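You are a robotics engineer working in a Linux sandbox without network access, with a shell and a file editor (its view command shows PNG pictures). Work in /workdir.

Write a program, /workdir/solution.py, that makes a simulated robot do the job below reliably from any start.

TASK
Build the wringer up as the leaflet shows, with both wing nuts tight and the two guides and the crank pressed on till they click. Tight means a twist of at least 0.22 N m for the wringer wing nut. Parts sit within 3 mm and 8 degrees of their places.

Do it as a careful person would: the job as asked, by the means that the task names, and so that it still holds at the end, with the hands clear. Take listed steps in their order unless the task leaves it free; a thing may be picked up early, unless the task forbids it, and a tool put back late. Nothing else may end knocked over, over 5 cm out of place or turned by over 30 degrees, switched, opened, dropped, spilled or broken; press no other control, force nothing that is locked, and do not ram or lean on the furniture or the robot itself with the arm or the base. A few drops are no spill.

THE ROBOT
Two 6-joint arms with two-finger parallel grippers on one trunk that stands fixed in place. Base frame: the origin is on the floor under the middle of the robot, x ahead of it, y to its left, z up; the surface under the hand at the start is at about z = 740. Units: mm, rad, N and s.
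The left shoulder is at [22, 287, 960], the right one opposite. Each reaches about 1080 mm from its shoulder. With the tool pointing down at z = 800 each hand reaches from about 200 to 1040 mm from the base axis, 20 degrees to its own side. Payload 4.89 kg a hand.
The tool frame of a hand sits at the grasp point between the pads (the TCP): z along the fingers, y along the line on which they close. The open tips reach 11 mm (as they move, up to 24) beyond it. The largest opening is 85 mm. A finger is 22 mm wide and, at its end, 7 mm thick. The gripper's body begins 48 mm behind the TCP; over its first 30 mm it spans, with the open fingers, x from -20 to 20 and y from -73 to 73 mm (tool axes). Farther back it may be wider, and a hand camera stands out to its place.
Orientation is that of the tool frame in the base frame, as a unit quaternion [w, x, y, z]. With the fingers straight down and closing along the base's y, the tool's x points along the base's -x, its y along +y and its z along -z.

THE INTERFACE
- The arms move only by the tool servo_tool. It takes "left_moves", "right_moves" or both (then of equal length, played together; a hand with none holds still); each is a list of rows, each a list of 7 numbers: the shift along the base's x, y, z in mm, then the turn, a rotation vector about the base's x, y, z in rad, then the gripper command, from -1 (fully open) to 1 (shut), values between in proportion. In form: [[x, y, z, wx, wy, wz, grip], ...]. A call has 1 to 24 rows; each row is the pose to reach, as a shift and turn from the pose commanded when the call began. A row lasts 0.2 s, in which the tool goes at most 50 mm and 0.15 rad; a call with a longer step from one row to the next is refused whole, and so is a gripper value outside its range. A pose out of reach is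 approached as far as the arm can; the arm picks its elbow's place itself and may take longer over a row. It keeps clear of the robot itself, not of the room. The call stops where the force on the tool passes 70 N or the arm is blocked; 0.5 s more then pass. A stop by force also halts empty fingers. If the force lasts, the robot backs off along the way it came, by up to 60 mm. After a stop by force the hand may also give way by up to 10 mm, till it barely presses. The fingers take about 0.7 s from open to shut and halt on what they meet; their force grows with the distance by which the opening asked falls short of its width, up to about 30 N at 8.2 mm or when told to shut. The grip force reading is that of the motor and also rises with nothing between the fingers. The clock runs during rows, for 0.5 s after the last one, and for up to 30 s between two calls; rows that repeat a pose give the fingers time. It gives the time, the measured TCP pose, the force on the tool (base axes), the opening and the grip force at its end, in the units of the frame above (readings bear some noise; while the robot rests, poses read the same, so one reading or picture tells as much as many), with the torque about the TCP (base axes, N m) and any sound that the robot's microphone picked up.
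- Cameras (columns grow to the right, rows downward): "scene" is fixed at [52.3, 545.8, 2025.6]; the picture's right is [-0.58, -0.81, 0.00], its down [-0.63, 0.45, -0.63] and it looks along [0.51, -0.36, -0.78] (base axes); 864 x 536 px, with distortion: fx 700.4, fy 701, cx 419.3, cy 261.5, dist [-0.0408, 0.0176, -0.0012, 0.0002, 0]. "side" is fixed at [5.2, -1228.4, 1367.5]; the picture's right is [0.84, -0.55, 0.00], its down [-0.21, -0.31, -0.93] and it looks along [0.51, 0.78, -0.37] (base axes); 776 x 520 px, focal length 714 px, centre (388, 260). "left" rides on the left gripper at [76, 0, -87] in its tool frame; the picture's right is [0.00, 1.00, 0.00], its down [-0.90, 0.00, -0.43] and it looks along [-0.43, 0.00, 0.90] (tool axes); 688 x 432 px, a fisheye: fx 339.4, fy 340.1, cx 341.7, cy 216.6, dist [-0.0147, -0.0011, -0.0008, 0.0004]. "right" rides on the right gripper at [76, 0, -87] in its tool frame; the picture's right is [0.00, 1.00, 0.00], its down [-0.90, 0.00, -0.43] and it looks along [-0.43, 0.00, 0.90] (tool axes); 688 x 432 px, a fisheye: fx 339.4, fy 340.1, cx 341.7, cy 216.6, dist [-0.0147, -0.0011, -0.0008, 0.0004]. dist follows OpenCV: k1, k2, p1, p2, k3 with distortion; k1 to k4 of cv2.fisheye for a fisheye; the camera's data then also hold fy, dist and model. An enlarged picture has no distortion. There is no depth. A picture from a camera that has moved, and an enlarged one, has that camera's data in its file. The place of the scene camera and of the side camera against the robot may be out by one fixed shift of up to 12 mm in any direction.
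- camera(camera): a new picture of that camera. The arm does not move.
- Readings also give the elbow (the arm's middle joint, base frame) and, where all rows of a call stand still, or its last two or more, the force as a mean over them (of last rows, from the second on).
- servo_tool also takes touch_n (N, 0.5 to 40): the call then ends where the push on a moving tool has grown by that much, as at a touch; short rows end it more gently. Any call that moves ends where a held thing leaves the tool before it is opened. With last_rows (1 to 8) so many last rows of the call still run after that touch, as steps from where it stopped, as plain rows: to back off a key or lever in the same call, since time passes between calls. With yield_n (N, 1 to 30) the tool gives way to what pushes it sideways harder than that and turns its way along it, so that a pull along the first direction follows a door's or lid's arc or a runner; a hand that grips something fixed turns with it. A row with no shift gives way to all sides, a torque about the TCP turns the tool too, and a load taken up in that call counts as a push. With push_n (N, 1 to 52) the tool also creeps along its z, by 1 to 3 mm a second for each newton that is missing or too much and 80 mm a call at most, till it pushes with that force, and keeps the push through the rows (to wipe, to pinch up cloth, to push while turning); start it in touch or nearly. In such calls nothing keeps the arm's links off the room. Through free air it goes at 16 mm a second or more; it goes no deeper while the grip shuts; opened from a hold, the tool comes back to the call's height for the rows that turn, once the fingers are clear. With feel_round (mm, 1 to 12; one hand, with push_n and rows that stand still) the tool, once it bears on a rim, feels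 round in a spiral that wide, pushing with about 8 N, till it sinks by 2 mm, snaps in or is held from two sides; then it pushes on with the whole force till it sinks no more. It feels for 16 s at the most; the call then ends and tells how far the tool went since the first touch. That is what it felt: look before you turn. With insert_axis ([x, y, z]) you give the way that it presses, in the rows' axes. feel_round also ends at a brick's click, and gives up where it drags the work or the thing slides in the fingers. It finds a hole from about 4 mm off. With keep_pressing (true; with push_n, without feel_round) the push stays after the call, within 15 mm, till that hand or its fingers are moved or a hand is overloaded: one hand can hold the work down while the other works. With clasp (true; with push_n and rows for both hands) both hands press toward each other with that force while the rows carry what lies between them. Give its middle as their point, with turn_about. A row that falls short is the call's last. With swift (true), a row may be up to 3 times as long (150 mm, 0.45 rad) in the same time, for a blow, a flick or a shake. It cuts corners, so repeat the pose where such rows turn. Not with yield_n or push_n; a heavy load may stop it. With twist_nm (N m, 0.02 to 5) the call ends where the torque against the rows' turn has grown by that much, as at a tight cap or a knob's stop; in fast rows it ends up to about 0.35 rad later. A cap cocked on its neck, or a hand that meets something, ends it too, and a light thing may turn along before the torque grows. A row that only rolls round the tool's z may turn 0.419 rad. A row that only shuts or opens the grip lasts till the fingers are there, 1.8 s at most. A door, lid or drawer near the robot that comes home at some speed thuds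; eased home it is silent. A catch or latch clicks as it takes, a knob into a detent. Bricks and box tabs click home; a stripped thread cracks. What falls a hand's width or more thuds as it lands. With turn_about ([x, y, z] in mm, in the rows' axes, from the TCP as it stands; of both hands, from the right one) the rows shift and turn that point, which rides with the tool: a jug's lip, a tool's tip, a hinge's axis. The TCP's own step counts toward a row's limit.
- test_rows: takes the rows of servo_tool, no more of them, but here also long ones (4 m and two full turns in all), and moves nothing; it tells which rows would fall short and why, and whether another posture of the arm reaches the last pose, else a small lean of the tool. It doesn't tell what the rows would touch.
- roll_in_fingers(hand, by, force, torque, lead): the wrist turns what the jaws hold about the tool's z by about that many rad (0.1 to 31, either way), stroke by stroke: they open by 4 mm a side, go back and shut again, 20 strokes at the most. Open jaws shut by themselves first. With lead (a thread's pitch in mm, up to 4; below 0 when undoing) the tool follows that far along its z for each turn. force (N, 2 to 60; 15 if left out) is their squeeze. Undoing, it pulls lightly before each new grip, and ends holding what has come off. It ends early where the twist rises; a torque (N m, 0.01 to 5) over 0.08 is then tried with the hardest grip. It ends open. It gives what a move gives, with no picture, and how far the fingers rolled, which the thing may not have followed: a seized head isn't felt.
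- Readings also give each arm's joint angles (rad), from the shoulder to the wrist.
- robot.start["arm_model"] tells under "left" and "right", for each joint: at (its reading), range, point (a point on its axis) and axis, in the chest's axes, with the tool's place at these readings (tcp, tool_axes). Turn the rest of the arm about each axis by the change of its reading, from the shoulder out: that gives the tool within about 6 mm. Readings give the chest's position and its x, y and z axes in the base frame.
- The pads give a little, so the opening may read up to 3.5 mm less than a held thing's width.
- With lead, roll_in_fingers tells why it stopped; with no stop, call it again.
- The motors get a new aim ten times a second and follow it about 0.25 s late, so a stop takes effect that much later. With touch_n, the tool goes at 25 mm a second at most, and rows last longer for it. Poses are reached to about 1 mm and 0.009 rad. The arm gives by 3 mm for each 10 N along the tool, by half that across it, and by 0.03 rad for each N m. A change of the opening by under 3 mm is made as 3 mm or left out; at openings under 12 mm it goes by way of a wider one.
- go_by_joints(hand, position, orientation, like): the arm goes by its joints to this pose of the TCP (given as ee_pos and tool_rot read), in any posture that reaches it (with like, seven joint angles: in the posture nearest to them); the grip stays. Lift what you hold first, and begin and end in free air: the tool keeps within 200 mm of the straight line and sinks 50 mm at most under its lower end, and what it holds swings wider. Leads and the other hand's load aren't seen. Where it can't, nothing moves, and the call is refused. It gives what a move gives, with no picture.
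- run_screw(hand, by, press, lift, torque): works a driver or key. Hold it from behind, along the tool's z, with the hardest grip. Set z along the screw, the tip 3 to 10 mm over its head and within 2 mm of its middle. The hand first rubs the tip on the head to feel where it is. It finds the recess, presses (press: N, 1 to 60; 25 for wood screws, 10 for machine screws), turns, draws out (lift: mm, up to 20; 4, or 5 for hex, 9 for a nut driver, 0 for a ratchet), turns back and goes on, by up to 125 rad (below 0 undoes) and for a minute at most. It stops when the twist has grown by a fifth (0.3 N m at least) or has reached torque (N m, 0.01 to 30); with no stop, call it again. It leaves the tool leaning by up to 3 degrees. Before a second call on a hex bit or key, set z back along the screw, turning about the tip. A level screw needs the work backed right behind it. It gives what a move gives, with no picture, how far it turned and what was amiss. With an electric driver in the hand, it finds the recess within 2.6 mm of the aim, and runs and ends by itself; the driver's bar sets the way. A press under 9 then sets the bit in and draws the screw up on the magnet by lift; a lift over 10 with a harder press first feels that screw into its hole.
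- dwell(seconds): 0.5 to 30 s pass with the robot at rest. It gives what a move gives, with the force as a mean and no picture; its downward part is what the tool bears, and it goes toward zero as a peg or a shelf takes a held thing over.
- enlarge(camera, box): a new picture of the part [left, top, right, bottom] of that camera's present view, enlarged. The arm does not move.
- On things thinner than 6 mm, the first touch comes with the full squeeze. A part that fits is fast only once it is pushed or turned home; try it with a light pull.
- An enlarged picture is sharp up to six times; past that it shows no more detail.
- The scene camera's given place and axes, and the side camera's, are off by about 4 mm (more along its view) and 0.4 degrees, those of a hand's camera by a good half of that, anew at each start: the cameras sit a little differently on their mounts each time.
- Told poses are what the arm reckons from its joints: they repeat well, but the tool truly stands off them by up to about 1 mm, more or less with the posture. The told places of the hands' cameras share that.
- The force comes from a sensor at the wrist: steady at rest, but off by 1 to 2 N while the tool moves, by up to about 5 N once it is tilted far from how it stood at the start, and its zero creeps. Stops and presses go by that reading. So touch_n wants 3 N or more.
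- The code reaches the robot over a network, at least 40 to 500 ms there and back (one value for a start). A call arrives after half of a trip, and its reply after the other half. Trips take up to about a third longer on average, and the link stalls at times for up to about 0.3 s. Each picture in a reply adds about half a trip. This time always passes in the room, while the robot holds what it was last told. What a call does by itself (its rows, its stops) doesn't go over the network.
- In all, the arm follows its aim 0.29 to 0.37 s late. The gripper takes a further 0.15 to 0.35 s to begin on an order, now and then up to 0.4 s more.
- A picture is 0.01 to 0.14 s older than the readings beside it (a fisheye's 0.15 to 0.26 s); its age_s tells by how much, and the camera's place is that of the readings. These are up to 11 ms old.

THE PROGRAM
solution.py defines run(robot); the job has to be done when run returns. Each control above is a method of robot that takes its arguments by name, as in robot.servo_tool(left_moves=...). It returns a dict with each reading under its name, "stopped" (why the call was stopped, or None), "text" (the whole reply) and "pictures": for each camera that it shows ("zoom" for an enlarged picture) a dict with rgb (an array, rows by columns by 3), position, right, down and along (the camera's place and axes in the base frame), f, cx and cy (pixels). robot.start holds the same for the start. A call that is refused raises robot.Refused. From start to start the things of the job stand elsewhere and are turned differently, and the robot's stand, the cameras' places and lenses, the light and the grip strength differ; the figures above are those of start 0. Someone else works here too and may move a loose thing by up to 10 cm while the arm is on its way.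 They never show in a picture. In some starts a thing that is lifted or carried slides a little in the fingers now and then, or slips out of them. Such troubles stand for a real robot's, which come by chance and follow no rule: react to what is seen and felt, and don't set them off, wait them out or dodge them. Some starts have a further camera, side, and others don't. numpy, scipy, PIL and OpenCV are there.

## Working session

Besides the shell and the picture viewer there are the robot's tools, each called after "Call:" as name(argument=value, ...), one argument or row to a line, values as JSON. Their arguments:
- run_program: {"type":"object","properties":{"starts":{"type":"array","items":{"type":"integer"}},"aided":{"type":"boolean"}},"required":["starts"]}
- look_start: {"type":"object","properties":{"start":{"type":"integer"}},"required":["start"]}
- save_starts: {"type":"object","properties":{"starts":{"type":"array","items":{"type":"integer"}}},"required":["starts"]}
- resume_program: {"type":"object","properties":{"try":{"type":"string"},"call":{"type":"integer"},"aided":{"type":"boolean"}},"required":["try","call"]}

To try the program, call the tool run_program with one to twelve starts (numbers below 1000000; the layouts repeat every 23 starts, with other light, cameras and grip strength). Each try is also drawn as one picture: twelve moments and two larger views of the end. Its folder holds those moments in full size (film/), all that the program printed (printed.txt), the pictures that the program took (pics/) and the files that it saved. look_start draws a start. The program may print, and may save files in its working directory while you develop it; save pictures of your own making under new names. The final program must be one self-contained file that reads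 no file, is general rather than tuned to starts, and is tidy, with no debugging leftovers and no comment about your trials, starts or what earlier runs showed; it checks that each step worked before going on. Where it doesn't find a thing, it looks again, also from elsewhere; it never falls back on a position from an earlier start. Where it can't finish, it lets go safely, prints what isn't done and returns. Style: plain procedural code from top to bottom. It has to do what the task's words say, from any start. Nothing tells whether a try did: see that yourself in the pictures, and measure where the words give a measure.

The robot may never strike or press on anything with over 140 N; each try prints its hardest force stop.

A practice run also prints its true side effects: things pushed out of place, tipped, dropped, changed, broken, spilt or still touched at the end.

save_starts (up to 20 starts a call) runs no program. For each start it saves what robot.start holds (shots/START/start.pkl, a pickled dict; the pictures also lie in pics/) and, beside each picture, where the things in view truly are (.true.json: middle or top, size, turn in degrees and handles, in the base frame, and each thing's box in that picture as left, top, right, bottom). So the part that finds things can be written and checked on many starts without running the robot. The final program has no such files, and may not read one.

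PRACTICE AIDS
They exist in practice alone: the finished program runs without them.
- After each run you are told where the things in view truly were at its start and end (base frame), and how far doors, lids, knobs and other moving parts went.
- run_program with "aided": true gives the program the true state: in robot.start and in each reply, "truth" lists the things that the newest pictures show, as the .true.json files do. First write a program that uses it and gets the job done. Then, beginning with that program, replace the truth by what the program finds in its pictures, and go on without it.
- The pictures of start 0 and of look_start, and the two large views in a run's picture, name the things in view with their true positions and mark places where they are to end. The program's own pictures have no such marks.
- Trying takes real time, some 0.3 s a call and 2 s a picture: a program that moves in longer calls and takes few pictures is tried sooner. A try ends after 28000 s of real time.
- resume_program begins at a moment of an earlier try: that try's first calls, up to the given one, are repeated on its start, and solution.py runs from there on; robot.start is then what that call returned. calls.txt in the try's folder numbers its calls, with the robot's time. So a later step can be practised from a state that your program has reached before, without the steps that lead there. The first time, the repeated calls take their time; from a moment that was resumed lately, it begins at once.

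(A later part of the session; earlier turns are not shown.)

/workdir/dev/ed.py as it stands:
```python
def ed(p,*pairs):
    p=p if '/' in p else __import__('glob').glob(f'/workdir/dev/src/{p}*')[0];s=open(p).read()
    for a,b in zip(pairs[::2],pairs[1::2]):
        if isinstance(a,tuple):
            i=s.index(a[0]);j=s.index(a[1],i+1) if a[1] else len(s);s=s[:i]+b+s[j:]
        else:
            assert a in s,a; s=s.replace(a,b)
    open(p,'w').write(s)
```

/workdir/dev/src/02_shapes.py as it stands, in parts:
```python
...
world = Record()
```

```bash
cd /workdir/dev/src; cat 08_handle.py 09_fit.py 10_run.py
```

```text
# ---------------------------------------------------------------- picking up and putting down

def edge_field(pic):
    """The direction of the edges at each pixel near the fingers, whichever side of them is the lighter."""
    per_mm = pic.f / 115
    smooth = cv2.GaussianBlur(pic.lab, (0, 0), 0.2 * per_mm)
    gx, gy = (cv2.Sobel(smooth, -1, *order) * per_mm / 8 for order in ((1, 0), (0, 1)))
    energy = (gx * gx + gy * gy).sum(2) + 1e-6
    scale = np.sqrt(energy * (cv2.GaussianBlur(energy, (0, 0), 1.5 * per_mm) + 4))
    field = np.dstack([(gx * gx - gy * gy).sum(2) / scale, 2 * (gx * gy).sum(2) / scale]).astype(np.float32)
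    return field - cv2.GaussianBlur(field, (0, 0), 1.5 * per_mm)


def looks(pic, field, marks):
    """How the picture looks at these points, which are given in the camera's axes."""
    return unit(cv2.remap(field, project(pic, marks).astype(np.float32), None, cv2.INTER_LINEAR).ravel())


def take_over(arm, item, step):
    """Makes a part that the jaws have just shut on the arm's load, and notes how it looks in them."""
    forget(item)
    level = turn("z", np.degrees(np.arctan2(-arm.tool[0, 1], arm.tool[1, 1])))
    source = item.pose @ step.grasp @ inv(step.hold.tool)
    held = thing(item.kind, arm.tool @ inv(step.hold.tool))
    held.pose = shift(*across(middle(thing(item.kind, source)) - middle(held), arm.tool[:3, 1])) @ held.pose
    pic = snap(arm, held)
    reaches = (6, 4, 3, 2, 1, 0.6, 0.4)[0 if apart(item.kind, source, item.pose) > 1 else 2:]
    held.pose, _ = refine([pic], held, world.things, (3, 1, 0.02, 0.01, 0.0003, 0.02), reaches, level)
    points = apply(held.pose, SHAPES[item.kind].points)
    points = apply(inv(pic.eye), points[in_view(pic, points, [held] + hand_things(pic.tool, pic.opening))])
    marks = points[:, None] + [(x, y, 0) for x, y in product(np.linspace(-1, 1, 7), repeat=2)]
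    arm.load = Record(kind=item.kind, grip=inv(arm.tool) @ held.pose, hold=step.hold, shut=arm.opening,
                      marks=marks, look=looks(pic, edge_field(pic), marks), source=shift(z=2.5) @ source)


def measure_load(arm):
    """Measures how far the load has slid in the fingers since it was last looked at."""
    load, pic = arm.load, snap(arm, carried(arm))
    field, up = edge_field(pic), pic.eye[2, :3]
    score, sunk = max((load.look @ looks(pic, field, load.marks - d * up) - 0.1 * (d != 0), d) for d in np.arange(-5, 14, 0.25))
    if score < 0.1:
        raise Setback(f"the {load.kind} does not lie in the fingers as it should")
    load.grip, load.marks = shift(*-sunk * arm.tool[2, :3]) @ load.grip, load.marks - sunk * up
    load.look = unit(load.look + looks(pic, field, load.marks))
    return score


def has_room(arm, tool, opening, item=None):
    """Whether the hand can still come down to that pose."""
    others = [other for other in world.things if other is not item]
    return (np.hypot(*posture(arm, tool)[1:3]) < STRETCH + 1.5
            and room_along(arm, way_up(arm, tool, 105), opening, others, arm.load) > 0.5)


def come_down(item, step):
    """Brings the empty hand to its pose at the part, and measures the part on the way."""
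    arm, planned = step.arm, item.pose
    world.tried.append(planned @ step.grasp)
    travel(arm, raised(arm, planned @ step.grasp, 105), step.opening)
    look_around(arm)
    if not any(other is item for other in world.things):
        raise Setback(f"the {item.kind} is not where it was")
    for short in (1,) if step.rough else (4, 0):
        measure(arm, item)
        if step.rough and item.views:
            item.pose = shift(*middle(item) - middle(thing(item.kind, planned))) @ planned
        if apart(item.kind, planned, item.pose) > 7 or norm(planned[2, :3] - item.pose[2, :3]) > 0.2:
            raise Setback(f"the {item.kind} lies otherwise than planned for")
        goal = shift(z=short) @ item.pose @ step.grasp
        if short and not has_room(arm, item.pose @ step.grasp, step.opening, item):
            raise Setback(f"there is no room to get at the {item.kind}")
        follow(arm, way_up(arm, goal, 105)[::-1] if short else [goal], touch_n=5)
        if norm(between(arm.tool, goal)[:3]) > 3:
            raise Setback(f"the fingers met something on the way to the {item.kind}")


def shove(item, step):
    """Pushes a part over the table to where it can be taken."""
    come_down(item, step)
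    follow(step.arm, [shift(*step.stroke) @ step.arm.aim], 0.1, touch_n=6)
    forget(item)
    follow(step.arm, [shift(*unit(step.stroke) * -8) @ step.arm.aim], 0.2)


def pick(item, step):
    arm = step.arm
    come_down(item, step)
    set_jaws(arm, 0)
    if not (arm.opening > 2.5 if step.rough else -5 < arm.opening - step.hold.width < 2.5):
        set_jaws(arm, step.opening)
        raise Setback(f"the fingers did not get the {item.kind}")
    take_over(arm, item, step)
    if stopped := rise(arm, 20, 0.4)["stopped"]:
        raise Setback(stopped)


def let_go(arm, play=JAW_PLAY):
    """Opens the jaws a little. Gives the thing that they held."""
    item = carried(arm)
    set_jaws(arm, arm.load.hold.width + play)
    world.things.append(item)
    arm.load = None
    return item


def set_down(arm, goal):
    """Lowers the load till it touches the table, lets go, and sees how it came to lie.

    A finger that is under the part is drawn out sideways, which lets the part down on its foot.
    """
    height = apply(goal, SHAPES[arm.load.kind].corners)[:, 2].min() - world.table_z
    for push in (3, 5):
        if carried(arm).pose[2, 3] > goal[2, 3] + 3.5 - height:
            follow(arm, [shift(z=-3.5 - height) @ goal @ inv(arm.load.grip)], 0.05, touch_n=push)
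    hold, under = arm.load.hold, abs(arm.tool[2, 1]) > 0.75
    item = let_go(arm, 6 if under else JAW_PLAY)
    if under:
        follow(arm, [shift(*-22 * unit(arm.tool[:2, 2])) @ arm.tool], 0.1)
        goal = goal @ hold.tool @ inv(hold.standing)
    item.pose = shift(z=-2.5) @ goal
    rise(arm, 105)
    measure(arm, item)


def put(arm, goal):
    travel(arm, raised(arm, goal @ inv(arm.load.grip), 20, arm.load))
    measure_load(arm)
    look_around(arm)
    if not has_room(arm, goal @ inv(arm.load.grip), arm.load.hold.width + JAW_PLAY):
        raise Setback(f"there is no room to put the {arm.load.kind} down")
    set_down(arm, goal)


def put_back(arm):
    """Sets a load down where it came from."""
    travel(arm, raised(arm, arm.load.source @ inv(arm.load.grip), 40, arm.load))
    set_down(arm, arm.load.source)


def rake(arm, item, goal, stroke):
    """Pushes a part over the table with the board that the hand holds. The board's stroke ends at the goal."""
    start, planned = shift(*-stroke) @ goal, item.pose
    travel(arm, raised(arm, start @ inv(arm.load.grip), 40, arm.load))
    measure_load(arm)
    measure(arm, item)
    if apart(item.kind, planned, item.pose) > 5:
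        raise Setback(f"the {item.kind} lies otherwise than planned for")
    bring(arm, [start], touch_n=5)
    if norm(between(carried(arm).pose, start)[:3]) > 4:
        raise Setback(f"the board met something on the way to the {item.kind}")
    bring(arm, [goal], 0.1, touch_n=6)
    forget(item)
    world.last_seen = world.last_seen + stroke
    follow(arm, [shift(*unit(stroke) * -8) @ arm.aim], 0.2)
    put_back(arm)


# ---------------------------------------------------------------- fitting

PITCH, TIGHT = 1, 0.35
TOPS = {"feed board": 12, "guide": 32.8, "crank": 26}
CRANK_SAG = 9


def sight_frame(arm):
    """By how much the frame, as the hand's camera sees it from here, stands off its noted pose."""
    others = besides(world.frame) + ([carried(arm)] if arm.load else [])
    T, _ = refine([snap(arm)], thing("frame", arm.frame), others, (0.7, 0.7, 0.02, 0.0002, 0.0002, 0.001), (2, 1.5, 1, 0.6, 0.4))
    return shift(z=world.table_z - T[2, 3]) @ T @ inv(world.frame.pose)


def backed(job, T, distance):
    """T moved along the way out of the seat to that distance from it."""
    return shift(*job.out * (distance - standoff(job, T))) @ T


def aims(job, goal):
    """The goal, and then goals a little to each side of it."""
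    u = unit(across(np.array([1.0, 0, 0]), job.out))
    return [goal] + [shift(*radius * (np.cos(angle) * u + np.sin(angle) * np.cross(job.out, u))) @ goal
                     for radius in (0.9, 1.8) for angle in np.arange(0, 6.2, 0.95 / radius)]


def wiggle(arm, job, aim):
    """Wiggles a long part under a light push, so that both of its ends find their way in."""
    low = inv(world.frame.pose) @ backed(job, aim, standoff(job, carried(arm).pose) - 3.5)
    waves = np.sin(np.linspace(0, 2 * np.pi, 45)[1:, None] * (5, 2, 0, 0, 0, 3)) * (1.3, 2.8, 0, 0, 0, 0.018)
    bring(arm, [world.frame.pose @ nudged(low, wave) for wave in waves], bearing=True)


def slide_in(arm, job, goal):
    """Slides the load to the goal. On a rim it tries a little to each side; where it rubs, it gives way."""
    enough = standoff(job, goal) + (1.3 if job.kind == "trough" else 2)
    pushes = (10, 12, 14) if job.kind == "crank" else (6, 8, 11, 14, 14)
    for aim in aims(job, goal):
        bring(arm, [backed(job, aim, job.entry + 3)], 0.5)
        free = arm.force
        for push in pushes:
            bring(arm, [shift(*job.out * (2 - pushes[0])) @ aim], touch_n=push)
            if standoff(job, carried(arm).pose) > enough and SHAPES[job.kind].radius > 80 and push < 14:
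                wiggle(arm, job, aim)
                bring(arm, [shift(*job.out * -4) @ aim], touch_n=push)
            if standoff(job, carried(arm).pose) > enough and job.kind != "crank":
                measure_load(arm)
            distance = standoff(job, carried(arm).pose)
            if distance <= enough:
                return True
            if distance > job.entry - 3:
                break
            aim = shift(*across(arm.force - free, job.out) / 5) @ aim
    return False


def start_thread(arm, job, goal):
    """Sets the nut on its stud and turns it under a light push, till it stays on against a pull."""
    for aim in aims(job, goal):
        bring(arm, [backed(job, aim, job.entry + 3)] * 3)
        free = arm.force
        bring(arm, [backed(job, aim, job.entry - 7)], 0.03, touch_n=4)
        height = standoff(job, carried(arm).pose)
        for start in (0, 60):
            bring(arm, [backed(job, aim, height - 2) @ turn("z", -start - a) for a in range(0, 61, 6)], bearing=True)
            height = standoff(job, carried(arm).pose)
        bring(arm, [backed(job, aim, height + 3) @ turn("z", -120)] * 3, bearing=True)
        if (free - arm.force) @ job.out > 3:
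            bring(arm, [backed(job, aim, height) @ turn("z", -120)], bearing=True)
            return True
    return False


def in_seat(arm, job):
    """Whether the hand's camera sees the job's part in its seat, from here or from elsewhere."""
    item, others = thing(job.kind, job.seat), besides(job.part)
    for view in [arm.tool] + frame_views(arm)[1:4]:
        if view is not arm.tool:
            travel(arm, view, 85)
        pic = snap(arm, item)
        _, agree = refine([pic], item, others, (1, 1, 2, 0.01, 0.01, 0.01), (3, 2, 1, 0.6))
        share, match = colour_match(pic, item, others)
        if share > 0.1 and agree + match > {"wing nut": 0.55, "crank": 0.6, "cream roller": 1.15}.get(job.kind, 0.85):
            return True
    return False


def note_seated(arm, job, T):
    job.arm, job.part, job.left_at = arm, thing(job.kind, job.seat), T
    job.part.fitted = True
    world.things.append(job.part)


def check_seated(job):
    if not in_seat(job.arm, job):
        forget(job.part)
        job.part = None
        raise Setback(f"the {job.kind} did not stay in its place")


def fit(arm, job, goal):
    """Brings the load before its seat, looks at both, puts it in and lets go."""
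    travel(arm, backed(job, goal, clear_of(job)) @ inv(arm.load.grip))
    measure_load(arm)
    if (start_thread if job.kind == "wing nut" else slide_in)(arm, job, sight_frame(arm) @ goal):
        item = let_go(arm, 6)
        forget(item)
        note_seated(arm, job, item.pose)
    follow(arm, [shift(*job.out * max(clear_of(job), 40)) @ arm.aim], 0.4)
    if arm.load:
        raise DeadEnd(f"the {job.kind} does not go in")
    check_seated(job)


def tighten(job):
    """Runs a nut down its stud. Tells whether it is tight on the yoke."""
    arm = job.arm
    hold = min((hold for hold in HOLDS[job.kind] if hold.fits), key=lambda hold: remoteness(job.left_at @ hold.tool, arm.tool))
    travel(arm, shift(z=30) @ job.left_at @ hold.tool, hold.width + JAW_PLAY)
    follow(arm, [job.left_at @ hold.tool], touch_n=5)
    for _ in range(6):
        reply = note(world.robot.roll_in_fingers(hand=arm.name, by=31, lead=PITCH, torque=TIGHT))
        arm.aim, arm.jaws = arm.tool, 1 - arm.opening / 42.5
        turns = float(re.search(r"fingers rolled: (\S+)", reply["text"])[1]) / (2 * np.pi)
        job.left_at = backed(job, job.left_at, max(0, standoff(job, job.left_at) - turns * PITCH))
        if "torque asked for" in reply["text"]:
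            break
    tight = "torque asked for" in reply["text"] and standoff(job, job.left_at) < 2.5
    rise(arm, OVER_ALL)
    if tight:
        world.things.append(thing("wings", job.seat))
    return tight


def pressing_pose(job):
    """The roomiest pose in which a corner of the shut fingers stands over the part's top."""
    def cost(T):
        way = [shift(*job.out * -d) @ T for d in (12, 5)] + way_up(job.arm, T, OVER_ALL)
        return (strain(job.arm, T) + 1.5 * T[:3, 2] @ job.out + mistrust(T)
                + tightness(room_along(job.arm, way, 0, besides(job.part)), 2)
                + tightness(3 * room_along(job.arm, way[1:], 0, [job.part]), 2))

    poses = [job.seat @ shift(z=TOPS[job.kind] + 15) @ turn("z", heading) @ turn("y", -tilt) @ shift(7.5, 0, -5)
             @ turn("z", flip) @ DOWN @ shift(z=-tip(0))
             for heading, tilt, flip in product(range(0, 360, 30), (15, 22, 30, 38, 45), (0, 180))]
    least, T = min(((cost(T), T) for T in poses if strain(job.arm, T) < np.inf), key=lambda entry: entry[0], default=(np.inf, None))
    if least == np.inf:
        job.arm = next(arm for arm in world.arms if arm is not job.arm)
        raise Setback(f"there is no room to press the {job.kind} home")
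    return T


def press(job):
    """Presses on the part with shut fingers. Tells whether the board lies down, or another part has clicked.

    A crank that is let go sags on its axle, so the fingers meet it low and rub it up straight.
    """
    arm, start = job.arm, pressing_pose(job)
    sag, force = CRANK_SAG * (job.kind == "crank"), 8 if job.kind == "feed board" else 55
    world.tried.append(start)
    rise(arm, 150)
    travel(arm, shift(*job.out * 1.5 * sag) @ shift(z=-sag) @ start, 0)
    free = arm.force
    follow(arm, [shift(*job.out * -15) @ shift(z=-sag) @ start], 0.04, touch_n=4)
    for _ in range(sag // 3):
        follow(arm, [shift(*job.out * -2.7) @ shift(z=3.2) @ arm.aim], 0.03, bearing=True)
    for _ in range(25):
        if not world.clicked and (arm.force - free) @ job.out < force and between(arm.tool, start)[:3] @ job.out < 15:
            follow(arm, [shift(*job.out * -1.5) @ arm.aim], bearing=True)
    proud = 10 - between(arm.tool, start)[:3] @ job.out
    follow(arm, [shift(*job.out * 1.5 * sag) @ start], 0.2)
    rise(arm, OVER_ALL)
    return abs(proud + 1) < 2.5 if job.kind == "feed board" else world.clicked


def secure(job):
    """Tightens a seated part or presses it home, if it needs that."""
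    if job.kind == "wing nut":
        job.done = tighten(job)
    else:
        job.done = job.kind not in TOPS or world.clicked or press(job)
    if not job.done:
        check_seated(job)
        raise Setback(f"the {job.kind} is not home yet")


# ---------------------------------------------------------------- the job

def begin(robot):
    world.robot, world.surveyed, world.clicked = robot, False, False
    world.things, world.jobs, world.tried, world.knocks, world.spare_moves = [], [], [], 0, 30
    world.table_z, world.table = 740, np.array([[500, -1400], [1150, 1400]])
    world.arms = [Record(name=name, side=side, jaws=-1.0, load=None, parked=False, table_tint=None, camera_error=np.eye(4),
                         base=np.add(robot.start["chest position"], robot.start["arm_model"][name]["point"][0]))
                  for name, side in (("left", 1), ("right", -1))]
    note(robot.start)
    for arm in world.arms:
        shot = robot.start["pictures"][arm.name]
        arm.aim = arm.tool
        arm.mount = inv(arm.tool) @ camera_pose(shot)
        arm.lens = Record(f=shot["f"], centre=np.array([shot["cx"], shot["cy"]]), size=np.array(shot["rgb"].shape[1::-1]))


def last_job(item):
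    return [job for job in world.jobs if job.kind == item.kind][-1]


def rescue(item):
    """Takes a small part as it comes and puts it on a free spot, if there is a way."""
    step = small(item) and plan_rescue(item)
    if step:
        pick(item, step)
        put(step.arm, step.goal)
    return bool(step)


def advance(item, job, early=False):
    """Brings a part one step nearer to its seat, if there is a way. With early, it stays on the table."""
    if item.views and rescue(item):
        return True
    cost = access(item, besides(item))
    step = plan(item, job, early) if cost < np.inf else None
    push = plan_shove(item) if cost > 9 or not step else None
    if push and (not step or push.cost + 4 < cost):
        shove(item, push)
    elif step:
        pick(item, step)
        if step.last:
            fit(step.arm, job, step.goal)
        else:
            put(step.arm, step.goal)
    return bool(push or step) or not item.views and rescue(item)


def fetch(item):
    """Takes a step toward raking in a part that is out of reach, if there is a way."""
    for board in loose("feed board") if item.kind != "feed board" else ():
        step, stroke = plan_rake(item, board)
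        if step:
            pick(board, step)
            if step.last:
                rake(step.arm, item, step.goal, stroke)
            else:
                put(step.arm, step.goal)
            return True
    return False


def free_hemmed_in():
    """Moves a loose part that would be much harder to take when its turn comes. Tells whether there was one."""
    for item in loose() if world.spare_moves else ():
        if not item.judged:
            later = np.inf if item.views and small(item) else access(item, built_before(last_job(item)))
            if later == np.inf or later > 3 and later > access(item, besides(item)) + 2:
                world.spare_moves -= 1
                if advance(item, last_job(item), True) or later == np.inf and fetch(item):
                    return True
            item.judged = True
    return False


def clear_around(item):
    """Moves the nearest loose part well away from a thing. Tells whether there was one."""
    item.needs_room = True
    near = [(gap(other, [item], 100), other) for other in loose() if other is not item and "roller" not in other.kind]
    return any(room < 100 and advance(other, last_job(other), True) for room, other in sorted(near, key=lambda entry: entry[0]))


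def take_stock(job):
    """Puts back what a hand still holds, and looks for what is missing. A part may have fallen into its seat."""
    for arm in world.arms:
        if arm.load:
            put_back(arm)
    arm = min(world.arms, key=lambda arm: norm(arm.tool[:3, 3] - job.seat[:3, 3]))
    lost_over_seat = norm(world.last_seen[:2] - job.seat[:2, 3]) < 80
    if missing() not in ([], world.unfound):
        search()
    if job.part:
        return
    if not lacks(job.kind):
        job.arm = None
    elif job.arm:
        print(f"the {job.kind} was felt to go in and is seen nowhere else")
        note_seated(job.arm, job, job.left_at)
    elif lost_over_seat and in_seat(arm, job):
        note_seated(arm, job, job.releases[0][0])
    for least_score in (0.6, 0.45):
        if not job.part and not loose(job.kind):
            search(least_score)


def work_at(job):
    """Takes the next step of a job."""
    take_stock(job)
    if job.part:
        secure(job)
    elif not free_hemmed_in():
        parts = sorted(loose(job.kind), key=lambda item: access(item, besides(item)))
        if not (any(advance(item, job) for item in parts) or any(map(clear_around, parts)) or any(map(fetch, parts))):
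            for item in parts:
                forget(item)
            raise DeadEnd(f"no {job.kind} can be got at")


def do(job):
    """Works at a job till it is done or has gone wrong too often."""
    world.tried, world.knocks, world.clicked, dead_ends = [], 0, False, 0
    for _ in range(30):
        try:
            work_at(job)
        except (Setback, world.robot.Refused) as setback:
            print(setback)
            dead_ends += isinstance(setback, DeadEnd)
        if job.done or dead_ends > 2 or world.knocks > 4:
            break
    return job.done


def leave():
    """Lets go of what is held, and takes both hands clear."""
    for arm in world.arms:
        try:
            if arm.load:
                put_back(arm)
        except Setback as setback:
            print(setback)
        park(arm)


def run(robot):
    begin(robot)
    if survey():
        world.jobs = list_jobs()
        for job in world.jobs:
            if not do(job):
                print("not done:", ", ".join(job.kind for job in world.jobs if not job.done))
                break
    else:
        print("not done: anything, since the wringer's frame was not found")
    leave()
```

```bash
cd /workdir/dev; python3 - <<'E'
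from ed import ed
ed('10','''    world.table_z, world.table = 740, np.array([[500, -1400], [1150, 1400]])
''','''    world.table_z, world.table, world.last_seen = 740, np.array([[500, -1400], [1150, 1400]]), np.zeros(3)
''')
E
time python3 dry.py 4 0.2 1 2>&1 | grep -v "^     from\|^pick" | tail -30
```

```text
the axle block did not stay in its place
the axle block was felt to go in and is seen nowhere else
bad load
gone
bad load
the pressure block did not stay in its place
the pressure block was felt to go in and is seen nowhere else
bad load
the spring did not stay in its place
the spring was felt to go in and is seen nowhere else
the wing nut did not stay in its place
the wing nut was felt to go in and is seen nowhere else
gone
the guide did not stay in its place
the guide was felt to go in and is seen nowhere else
the guide did not stay in its place
the guide was felt to go in and is seen nowhere else
the guide is not home yet
the guide is not home yet
bad load
bad load
703 calls 8.099393844604492
real	0m37.007s
user	0m37.324s
sys	0m0.156s
```

```bash
cd /workdir/dev/src; cat 07_plan.py
```

```text
# ---------------------------------------------------------------- holds, and the way to a good one

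def holds(rest, yaw, width, points, depth, tilts, fits=False, cost=0.0, skew=32):
    """Holds on a part that lies as in rest.

    The jaws close along y turned by yaw; the fingers lean by each tilt and reach that deep below
    each point. With fits, the part can be fitted from these holds. Shutting jaws turn a part
    straight that lies askew by up to skew degrees.
    """
    found = []
    for point, tilt, flip in product(points, {s * t for t in tilts for s in SIDES}, (0, 180)):
        lean = np.sin(np.radians(tilt))
        tool = (shift(*point) @ inv(rest) @ turn("z", yaw) @ shift(8.8 * lean, 0, 11 * abs(lean) - depth)
                @ turn("y", -tilt) @ turn("z", flip) @ DOWN @ shift(z=-tip(width)))
        found.append(Record(tool=tool, standing=tool, width=width, fits=fits, skew=skew,
                            cost=cost + norm(np.subtract(point, points[0])) / 50 + (tilt / 60) ** 2))
    return found


LEANS = (0, 7, 15, 22, 30, 38, 45, 53)
WING_SPAN, HUB_HEIGHT, HUB_RADIUS = 33.6, 9.5, 7.8


def block_holds(top, depth, peg=0):
    return (holds(UPRIGHT, 90, 31.4, [(0, y, top) for y in (0, -11, 11)], depth, (0, 5, 10, 15, 20), True)
            + holds(UPRIGHT, 90, 31.4, [(0, y, top) for y in (0, -11, 11)], 24, LEANS, cost=0.2)
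            + holds(UPRIGHT, 0, 42.7, [(x, 0, top) for x in (-10, 10)], 26, LEANS, cost=0.5, skew=0)
            + holds(ON_SIDE, 90, 31.4, [(0, 21.3, top - 12)], 24, LEANS[::2], cost=0.5)
            + holds(turn("y", 90), 0, 42.7, [(-15.7, 0, top - 14)], 22, LEANS[::2], cost=0.7, skew=8)
            + holds(turn("y", 90), 90, top + peg, [(-15.7, 0, (top + peg) / 2)], 26, LEANS[::2], cost=1, skew=0))


def bar_holds(width):
    return (holds(UPRIGHT, 0, width, [(x, 0, 12) for x in (0, -20, 20)], 10.5, LEANS, True)
            + holds(UPRIGHT, 0, width, [(x, 0, 12) for x in (-40, 40)], 10.5, LEANS, True, cost=3))


def hub_holds():
    """Holds on the edge of a lying nut's hub, clear of its wings.

    To stand the nut up, the hand tips it till its foot touches the table beside the lower finger.
    """
    found = []
    for tilt, flip in product([0] + [s * t for t in LEANS[2:] for s in SIDES], (0, 180)):
        tool = (shift(7 * np.sign(tilt), 2.9, HUB_HEIGHT / 2) @ inv(ON_SIDE) @ turn("z", flip) @ DOWN
                @ shift(z=-tip(HUB_HEIGHT)))
        tipped = shift(0, -HUB_RADIUS, 4) @ turn("x", 35) @ shift(y=HUB_RADIUS)
        found.append(Record(tool=turn("z", tilt) @ tool, standing=turn("z", tilt) @ tipped @ tool,
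                            width=HUB_HEIGHT, fits=False, skew=16, cost=bool(tilt) + (tilt / 90) ** 2))
    return found


ROLLER_HOLDS = holds(ON_SIDE, 90, 40, [(0, 0, z) for z in (0, -15, 15)], 11, (0, 10, 20, 30, 40), True, skew=0)
HOLDS = {
    "trough": holds(UPRIGHT, 0, 55, [(x, 0, 24) for x in (0, -18, 18)], 19, (0, 7, 14, 21, 30, 45), True),
    "axle block": block_holds(57, 12),
    "cream roller": ROLLER_HOLDS,
    "red roller": ROLLER_HOLDS,
    "pressure block": block_holds(29.4, 11, 11.7),
    "spring": (holds(UPRIGHT, 0, 19, [(0, 0, 31)], 13, (0, 7, 14, 21), True)
               + holds(UPRIGHT, 0, 19, [(0, 0, 31), (0, 0, 36)], 21, LEANS, cost=0.2)
               + holds(ON_SIDE, 90, 19, [(0, 0, 16)], 8, LEANS, cost=0.5)),
    "yoke": bar_holds(30),
    "wing nut": (holds(UPRIGHT, 90, WING_SPAN, [(0, 0, 13)], 9, (0,), True, skew=0)
                 + holds(ON_SIDE, 90, WING_SPAN, [(0, 0, 13)], 6.5, LEANS[3:], skew=0)
                 + holds(ON_SIDE, 90, WING_SPAN, [(0, 0, 13)], 6.5, LEANS[:3], cost=1.5, skew=0)
                 + holds(turn("x", 121), 90, WING_SPAN, [(0, 0, 12)], 4, LEANS, cost=1, skew=0)
                 + hub_holds()),
    "feed board": bar_holds(42),
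    "guide": (holds(UPRIGHT, 0, 21.8, [(0, 0, 33)], 27, (20, 27, 34), True)
              + holds(turn("x", 93.5), 90, 21.8, [(0, 0, 13.5)], 8.7, LEANS)
              + holds(turn("x", 93.5), 0, 33, [(0, 0, 16.4)], 8.3, LEANS, cost=0.6, skew=8)),
    "crank": (holds(HANDLE_UP, 0, 23.8, [(0, 0, 15)], 11, (20, 27, 34, 41), True)
              + holds(ON_SIDE, 0, 7.4, [(36, 0, 21.1)], 9, LEANS, cost=0.3)
              + holds(inv(ON_SIDE), 0, 7.4, [(36, 0, 21.1)], 9, LEANS, cost=0.3)
              + holds(ON_SIDE, 90, 24, [(65, 0, 62)], 9, LEANS, cost=1)
              + holds(inv(ON_SIDE), 90, 24, [(65, 0, 62)], 9, LEANS, cost=1)),
}
HOLDS = {kind: [hold for hold in options
                if gaps(placed_balls(hold.tool, hand_balls(round(hold.width) + 4)), [thing(kind, UPRIGHT)]).min() > 0.7]
         for kind, options in HOLDS.items()}

ROUND = [turn("z", a) for a in range(0, 360, 15)]
SYMMETRIES = {kind: [UPRIGHT, turn("z", 180)] for kind in HOLDS} | {
    "cream roller": ROUND, "red roller": ROUND + [T @ DOWN for T in ROUND], "guide": ROUND,
    "spring": ROUND + [T @ shift(z=31.5) @ DOWN for T in ROUND], "crank": [UPRIGHT]}
JAW_PLAY = 10

# Ways to come at a part: how far askew, how much wider than the hold the jaws open, and the cost.
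APPROACHES = [(0, JAW_PLAY, 0), (0, 5.5, 3)] + [(s * a, 6 + 0.7 * a, 2.5 + a / 8) for a in (8, 16, 24, 32) for s in SIDES]


def tightness(room, least):
    return np.inf if room < least else 2 * max(0, 1 - (room - least) / 10) ** 2 + 6 * max(0, 1 - (room - least) / 3) ** 2


def tool_poses(kind, T, putting=False):
    """The tool's poses that take a part at T, or put it there, by symmetry and hold."""
    return (T @ SYMMETRIES[kind])[:, None] @ [hold.standing if putting and T[2, 2] > 0.99 else hold.tool for hold in HOLDS[kind]]


def reach_costs(kind, tools):
    """How awkward such poses are, by arm, symmetry and hold."""
    widths, costs = np.array([(hold.width, hold.cost) for hold in HOLDS[kind]]).T
    rise = tools[..., 2, :]
    lowest = rise[..., 3] + tip(widths) * rise[..., 2] - 11 * abs(rise[..., 0]) - (widths / 2 + 12) * abs(rise[..., 1])
    costs = np.where(lowest > world.table_z, costs + 4 * rise[..., 1] ** 2, np.inf)
    return costs + [strain(arm, tools.reshape(-1, 4, 4)).reshape(costs.shape) for arm in world.arms]


def table_cost(arm, tool, opening, things, load=None):
    """How tight it is for the hand to come down to the table in this pose, and to rise with the load."""
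    balls = arm_balls(arm, tool, opening)
    if (balls[:, 2] - 1.15 * balls[:, 3]).min() < world.table_z or gaps(balls, things, 2).min() < 1.5:
        return np.inf
    way = way_up(arm, tool, OVER_ALL, load)
    return tightness(min(room_along(arm, way[:2], opening, things), room_along(arm, way[2:], opening, things, load)), 1.5)


def grasps(item):
    """The tool's poses on a part as it lies, for each approach in turn, and their reach costs."""
    square, tools, costs = tool_poses(item.kind, item.pose), [], []
    pivots = square[..., :3, 3] + 17 * square[..., :3, 2]
    for skew, _, cost in APPROACHES:
        tools.append(turn("z", skew) @ square)
        tools[-1][..., :3, 3] += pivots - apply(turn("z", skew), pivots)
        costs.append(reach_costs(item.kind, tools[-1]) + [cost if abs(skew) <= hold.skew else np.inf for hold in HOLDS[item.kind]])
    return np.concatenate(tools), np.concatenate(costs, axis=1)


def approach(item, index):
    return APPROACHES[index // len(SYMMETRIES[item.kind])]


def mistrust(tool):
    """A cost for a tool pose that has been tried more than once for the present job."""
    return 4 * max(0, sum(norm((tool - T) * (100, 100, 100, 1)) < 30 for T in world.tried) - 1)


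def grasp_cost(arm, item, tool, hold, index, things):
    """How tight it is to take the part with one of its grasps."""
    skew, play, _ = approach(item, index)
    load = Record(kind=item.kind, grip=inv(hold.tool))
    cost = table_cost(arm, tool, hold.width + play, things, load) + mistrust(tool)
    if skew and cost < np.inf:
        turned = placed_balls(tool @ load.grip, SHAPES[item.kind].balls)
        if hold.width + play > 85 or room_along(arm, [tool], hold.width + play, [item]) < 1.5 or gaps(turned, things).min() < 0:
            return np.inf
    return cost


def access(item, things):
    """The cost of the easiest grasp on a part."""
    tools, costs = grasps(item)
    best = np.inf
    for a, s, h in zip(*np.unravel_index(costs.argsort(axis=None), costs.shape)):
        if costs[a, s, h] >= best - 0.5:
            break
        best = min(best, costs[a, s, h] + grasp_cost(world.arms[a], item, tools[s, h], HOLDS[item.kind][h], s, things))
    return best


def standoff(job, T):
    """How far a part at T is out of its seat."""
    return (T[:3, 3] - job.seat[:3, 3]) @ job.out


def clear_of(job):
    """How far out of its seat a part is free of the frame."""
    return job.entry + (35 if job.kind == "spring" else 10)


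def seat_cost(arm, job, tool, hold, things):
    """How tight it is to bring a part with this hold to where it is let go."""
    load = Record(kind=job.kind, grip=inv(hold.tool))
    length = clear_of(job) - standoff(job, tool @ load.grip)
    way = [shift(*job.out * d) @ tool for d in np.linspace(0, length, int(length / 15) + 2)]
    cost = strain(arm, way[-1]) + tightness(room_along(arm, way, hold.width + 6, things), 0.5)
    if cost < np.inf:
        cost += tightness(room_along(arm, way_up(arm, way[-1], OVER_ALL, load), hold.width, things, load), 3)
    return cost


def free_spots(item, things):
    """Free spots of the table for a part, each with a cost for being out of the way, near the edge or beyond the frame."""
    (x0, y0), (x1, y1) = world.table
    grid = np.array([(x, y, world.table_z + 5, 0) for x in np.arange(x0 + 70, (x0 + x1) / 2 + 40, 20)
                     for y in np.arange(y0 + 90, y1 - 90, 20)])
    grid = grid[gaps(grid, [other for other in things if other.needs_room], 300) > 110 + SHAPES[item.kind].radius]
    merit = gaps(grid, things, 110) - 0.2 * abs(grid[:, 0] - x0 - 190) - 0.04 * abs(grid[:, 1] - world.frame.pose[1, 3])
    found = []
    for _ in range(12):
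        spot = grid[merit.argmax()]
        merit[norm(grid - spot, axis=1) < 110] = -np.inf
        detour = norm(spot[:2] - middle(item)[:2]) + abs(spot[1] - world.frame.pose[1, 3])
        edge = min(spot[0] - x0, spot[1] - y0, y1 - spot[1], 190)
        beyond = gaps(rod(middle(item), spot[:3], 10), [world.frame]).min() < 0
        found.append((spot[:2], detour / 400 + (190 - edge) / 50 + 1.5 * beyond))
    return found


def stages(item, things):
    """Poses in which a part may be put down, each with the cost of its spot and for being cramped."""
    form, found = SHAPES[item.kind], []
    for (spot, cost), (rest, yaws, doubt) in product(free_spots(item, things), RESTS[item.kind][:1 if "roller" in item.kind else None]):
        for yaw in yaws[::4 if form.radius > 80 else 2] if doubt < 0.06 else ():
            T = shift(*spot, world.table_z + 2.5) @ turn("z", yaw) @ rest
            balls = placed_balls(T, form.balls)
            if balls[:, 0].min() > world.table[0, 0] + 15 and (room := gaps(balls, things, 70).min()) > 10:
                found.append((T, cost + 2 + 3 * (1 - room / 70) ** 2 + 100 * doubt))
    return found


def cheapest_chain(links, tolls, seated, early):
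    """The cheapest way from place 0 to a seated one, as (arm, place, hold) for each taking and letting go.

    links holds the costs by arm, place and hold. With early, the first leg may not end at the seat.
    """
    onward = np.where(seated, tolls, np.inf)
    for _ in range(4):
        held = (links + onward[:, None]).min(1, keepdims=True)
        onward = np.where(seated, tolls, tolls + (links + held).min((0, 2)))
    chain, place, totals = [], 0, []
    while not seated[place]:
        sums = links[:, place, None] + links + np.where(seated & (early and not chain), np.inf, onward)[:, None]
        if sums.min() == np.inf:
            return [], np.inf
        a, goal, h = np.unravel_index(sums.argmin(), sums.shape)
        chain, place, totals = chain + [(a, place, h), (a, goal, h)], goal, totals + [sums.min()]
    return chain, totals[0]


def plan(item, job, early=False):
    """The first of the easiest series of picks that gets the part to its seat, or None.

    Gives the arm, the hold, the tool's pose on the part and the jaws' opening, the pose to bring
    the part to, whether that is at the seat, and the cost of the whole series.
    """
    things, options = besides(item), HOLDS[item.kind]
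    places = job.releases + stages(item, things)
    tools, costs = ([entry] for entry in grasps(item))
    tools += [tool_poses(item.kind, T, True) for T, _ in places]
    costs += [reach_costs(item.kind, poses) for poses in tools[1:]]
    seated = np.array([0 < n <= len(job.releases) for n in range(len(tools))])
    tolls = np.array([np.inf] + [toll for _, toll in places])
    links, checked = np.stack([cost.min(1) for cost in costs], axis=1), set()
    links[:, seated[:, None] & [not hold.fits for hold in options]] = np.inf
    while True:
        chain, total = cheapest_chain(links, tolls, seated, early)
        chain = [(a, n, costs[n][a, :, h].argmin(), h) for a, n, h in chain]
        if checked >= set(chain):
            break
        for a, n, s, h in sorted(set(chain) - checked, key=lambda link: link[1]):
            arm, tool, hold = world.arms[a], tools[n][s, h], options[h]
            if n == 0:
                extra = grasp_cost(arm, item, tool, hold, s, things)
            elif seated[n]:
                extra = seat_cost(arm, job, tool, hold, built_before(job) if early else things)
            else:
                extra = table_cost(arm, tool, hold.width + JAW_PLAY, things, Record(kind=item.kind, grip=inv(hold.tool)))
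            checked.add((a, n, s, h))
            costs[n][a, s, h] += extra
            links[a, n, h] = costs[n][a, :, h].min()
            if extra > 0:
                break
    if not chain:
        return None
    (a, _, s, h), (_, n, t, _) = chain[:2]
    skew, play, _ = approach(item, s)
    if (skew or item.views) and seated[n] and "roller" not in item.kind:
        return plan(item, job, True)
    return Record(arm=world.arms[a], hold=options[h], grasp=inv(item.pose) @ tools[0][s, h],
                  opening=options[h].width + play, goal=tools[n][t, h] @ inv(options[h].tool),
                  last=seated[n], rough=False, cost=total, chain=chain, tools=[tools[n][s, h] for _, n, s, h in chain])


# Tool poses with the finger tips about the origin, from all sides and at several heights, and their costs.
ROUGH_GRASPS = [(shift(z=height) @ turn("z", heading) @ turn("y", tilt) @ turn("x", sway) @ DOWN @ shift(z=4 - tip(20)),
                 height / 6 + (tilt / 45) ** 2 + (sway / 20) ** 2)
                for heading, tilt, sway, height in product(range(0, 360, 20), range(-51, 52, 17), (-25, 0, 25), (-2, 2, 7, 14))]


def plan_rescue(item):
    """How a small part, however it lies, is taken round its middle and put where it can settle, or None."""
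    things, corners, best = besides(item), apply(item.pose, SHAPES[item.kind].corners), Record(cost=np.inf)
    moves = [shift(*spot - middle(item)[:2], world.table_z + 2.5 - corners[:, 2].min())
             for spot, _ in sorted(free_spots(item, things)[:6], key=lambda entry: entry[1])]
    tools = shift(*middle(item)) @ [T for T, _ in ROUGH_GRASPS]
    widths = np.ptp(corners @ tools[:, :3, 1].T, axis=0)
    costs = np.array([strain(arm, tools) + widths / 8 + [cost for _, cost in ROUGH_GRASPS] for arm in world.arms])
    for a, g in zip(*np.unravel_index(costs.argsort(axis=None), costs.shape)):
        if costs[a, g] >= best.cost - 0.5:
            break
        arm, tool, opening = world.arms[a], tools[g], min(85, widths[g] + 14)
        cost = costs[a, g] + mistrust(tool) + table_cost(arm, tool, opening, things)
        if cost < best.cost and table_cost(arm, tool, widths[g] / 2, things) < np.inf:
            hold = Record(tool=inv(item.pose) @ tool, width=widths[g])
            for move in moves:
                if strain(arm, move @ tool) + table_cost(arm, move @ tool, widths[g] + JAW_PLAY, things) < np.inf:
                    best = Record(arm=arm, hold=hold, grasp=hold.tool, opening=opening, goal=move @ item.pose,
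                                  last=False, rough=True, cost=cost)
                    break
    return best if best.cost < np.inf else None


def built_before(job):
    """The fixed things, and the parts that are in their seats when this job's turn comes."""
    earlier = takewhile(lambda other: other is not job, world.jobs)
    return [item for item in world.things if item.kind not in HOLDS] + [thing(other.kind, other.seat) for other in earlier]


def shoved(item, point, stroke):
    """The poses that a part passes when a point of it is pushed over the table."""
    form, poses = SHAPES[item.kind], [item.pose]
    point, step = apply(inv(item.pose), point), stroke / 6
    for _ in range(6):
        centre = apply(poses[-1], form.middle)
        lever = (apply(poses[-1], point) - centre) * (1, 1, 0)
        spin = np.cross(lever, step) / (form.radius ** 2 / 3 + lever @ lever)
        poses.append(shift(*centre + step - np.cross(spin, lever)) @ motion([0, 0, 0, *spin]) @ shift(*-centre) @ poses[-1])
    return poses


@lru_cache(maxsize=None)
def pushers(opening):
    """Tool poses with a finger's tip closely over the origin, and the whole hand over its level."""
    found = []
    for heading, tilt, roll in product(range(0, 360, 20), (3, 6, 9, 13, 18, 25, 35, 45, 55), range(0, 360, 30)):
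        T = turn("z", heading) @ turn("y", tilt) @ turn("z", roll) @ DOWN @ shift(0, opening / 2, -tip(opening))
        balls = placed_balls(T, hand_balls(opening))
        height = 2 - (balls[:, 2] - balls[:, 3]).min()
        if height - 9 * abs(T[2, 0]) < 9:
            found.append(shift(z=height) @ T)
    return np.array(found)


def shoving_pose(item, point, stroke, things, limit):
    """How a finger best pushes a point of the part by the stroke: cost, arm, opening and first pose."""
    options, floor = [], max(world.table_z, apply(item.pose, SHAPES[item.kind].corners)[:, 2].min())
    for arm, opening in product(world.arms, (0, 85)):
        poses = shift(*point[:2], floor) @ pushers(opening)
        costs = np.maximum(strain(arm, poses), strain(arm, shift(*stroke) @ poses)) + 4 + 4 * poses[:, 2, 2] + opening / 85
        options += [(cost, arm, opening, T) for cost, T in zip(costs, poses)]
    best = (limit, None, None, None)
    for cost, arm, opening, T in sorted(options, key=lambda option: option[0]):
        if cost >= best[0] - 0.5:
            break
        if gaps(arm_balls(arm, T, opening), things, 1).min() > 0:
            while (room := gaps(placed_balls(T, hand_balls(opening)), [item]).min()) < 3:
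                T, cost = shift(*unit(stroke) * (room - 4)) @ T, cost + (4 - room) / 8
            cost += mistrust(T)
            for tool in (shift(*stroke * share) @ T for share in (0, 1, 0.5)):
                cost += table_cost(arm, tool, opening, things) / 2 if max(cost, strain(arm, tool)) < best[0] else np.inf
            best = min(best, (cost, arm, opening, T), key=lambda option: option[0])
    return best


def strokes(item, lengths):
    """Pushes after which the part can be taken, the best first: cost, point, stroke."""
    things, form, options = besides(item), SHAPES[item.kind], []
    rim = apply(item.pose, form.points) - middle(item)
    room = min(2, gaps(placed_balls(item.pose, form.balls), things).min() - 1)
    for angle, share, length in product(range(0, 360, 30), (0, -0.7, 0.7) if form.radius > 50 else (0,), lengths):
        ahead, aside = turn("z", angle)[:3, :2].T
        line = np.interp(share, (-1, 1), ((rim @ aside).min(), (rim @ aside).max()))
        point = middle(item) + (rim[abs(rim @ aside - line) < 5] @ ahead).min() * ahead + line * aside
        poses = shoved(item, point, length * ahead)
        swept = np.vstack([placed_balls(T, form.balls) for T in poses])
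        if over_table(swept).all() and gaps(swept, things).min() > room:
            options.append((access(thing(item.kind, poses[-1]), things) + length / 80, point, (length + 4) * ahead))
    return sorted((option for option in options if option[0] < np.inf), key=lambda option: option[0])


def plan_shove(item):
    """The push with a finger after which the part is easiest to take, or None."""
    best = Record(cost=np.inf)
    for cost, point, stroke in strokes(item, (25, 50, 80)):
        if cost < best.cost:
            extra, arm, opening, start = shoving_pose(item, point, stroke, besides(item), best.cost - cost)
            if arm:
                best = Record(cost=cost + extra, arm=arm, opening=opening, grasp=inv(item.pose) @ start,
                              stroke=stroke, rough=False)
    return best if best.cost < np.inf else None


# Poses in which the feed board pushes along x at the origin: with its side, or with its lowered end.
BLADES = ([shift(-21, s * 80) @ turn("z", 90) for s in SIDES]
          + [turn("y", -slope) @ shift(103, 0, 6) @ turn("x", flip) @ shift(z=-6) for slope in (60, 75, 90) for flip in (0, 180)])


def plan_rake(item, board):
    """How the board pushes a part that no finger gets at: the first step with the board, and the stroke."""
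    others = [other for other in besides(item) if other is not board]
    for (_, point, stroke), blade in product(strokes(item, (60, 120, 180, 260)), BLADES):
        start = shift(*point[:2], world.table_z + 3) @ turn("z", np.degrees(np.arctan2(stroke[1], stroke[0]))) @ blade
        while gaps(placed_balls(item.pose, SHAPES[item.kind].balls), [thing(board.kind, start)]).min() < 6:
            start = shift(*-unit(stroke)) @ start
        poses = [shift(*stroke * share) @ start for share in np.linspace(0, 1, 13)]
        if (sum(reach_costs(board.kind, tool_poses(board.kind, T)) for T in poses[::6]).min() < np.inf
                and gaps(np.vstack([placed_balls(T, SHAPES[board.kind].balls) for T in poses]), others).min() > 4):
            job = Record(kind=board.kind, seat=poses[-1], out=-unit(stroke), entry=norm(stroke) - 10, releases=[(poses[-1], 0)])
            if step := plan(board, job):
                return step, stroke
    return None, None


def list_jobs():
    """The leaflet's steps: each part's seat, the way out of it, how far out it begins to engage,
    and the poses in which the hand may let go of it."""
    def job(kind, seat, entry, releases=((UPRIGHT, 0),), out=(0, 0, 1)):
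        seat = world.frame.pose @ seat
        return Record(kind=kind, seat=seat, entry=entry, part=None, arm=None, done=False,
                      out=world.frame.pose[:3, :3] @ out,
                      releases=[(seat @ T, cost) for T, cost in releases])

    along = turn("z", 90)
    fork_top, red_z, yoke_top = SLOT_FLOOR + 57, AXLE_Z + 40, POST_TOP + 12
    return [
        job("trough", shift(z=BASE_TOP) @ along, 6),
        *[job("axle block", shift(0, s * UPRIGHT_Y, SLOT_FLOOR) @ along, POST_TOP - SLOT_FLOOR,
              [(shift(z=z), z / 12) for z in (0, 6, 12, 20, 30)]) for s in SIDES],
        job("cream roller", shift(z=AXLE_Z) @ ON_SIDE, fork_top + 20 - AXLE_Z),
        job("red roller", shift(z=red_z) @ ON_SIDE, fork_top + 20 - red_z),
        *[job("pressure block", shift(0, s * UPRIGHT_Y, red_z + 6) @ along, POST_TOP - red_z - 6) for s in SIDES],
        *[job("spring", shift(0, s * UPRIGHT_Y, red_z + 35.4), 11.7, [(shift(z=z), z / 12) for z in (0, 4)])
          for s in SIDES],
        job("yoke", shift(z=POST_TOP) @ along, STUD_TOP - POST_TOP),
        *[job("wing nut", shift(-s * STUD_X, s * UPRIGHT_Y, yoke_top), STUD_TOP - yoke_top,
              [(shift(z=8) @ turn("y", -lean) @ turn("z", a), lean / 3) for a in range(0, 180, 30) for lean in (0, 1.5, 3, 4.5)])
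          for s in SIDES],
        job("feed board", shift(PIN_X, 0, PIN_FOOT) @ along, PIN_TOP - PIN_FOOT,
            [(shift(z=21) @ turn("x", -a), a / 5) for a in (12, 14, 16, 18)]),
        *[job("guide", shift(PIN_X, s * PIN_Y, PIN_FOOT + 12), PIN_TOP - PIN_FOOT - 12, [(shift(z=1), 0)])
          for s in SIDES],
        job("crank", shift(0, 14 - AXLE_END, AXLE_Z) @ ON_SIDE @ turn("z", -90), 14, out=(0, -1, 0))]
```

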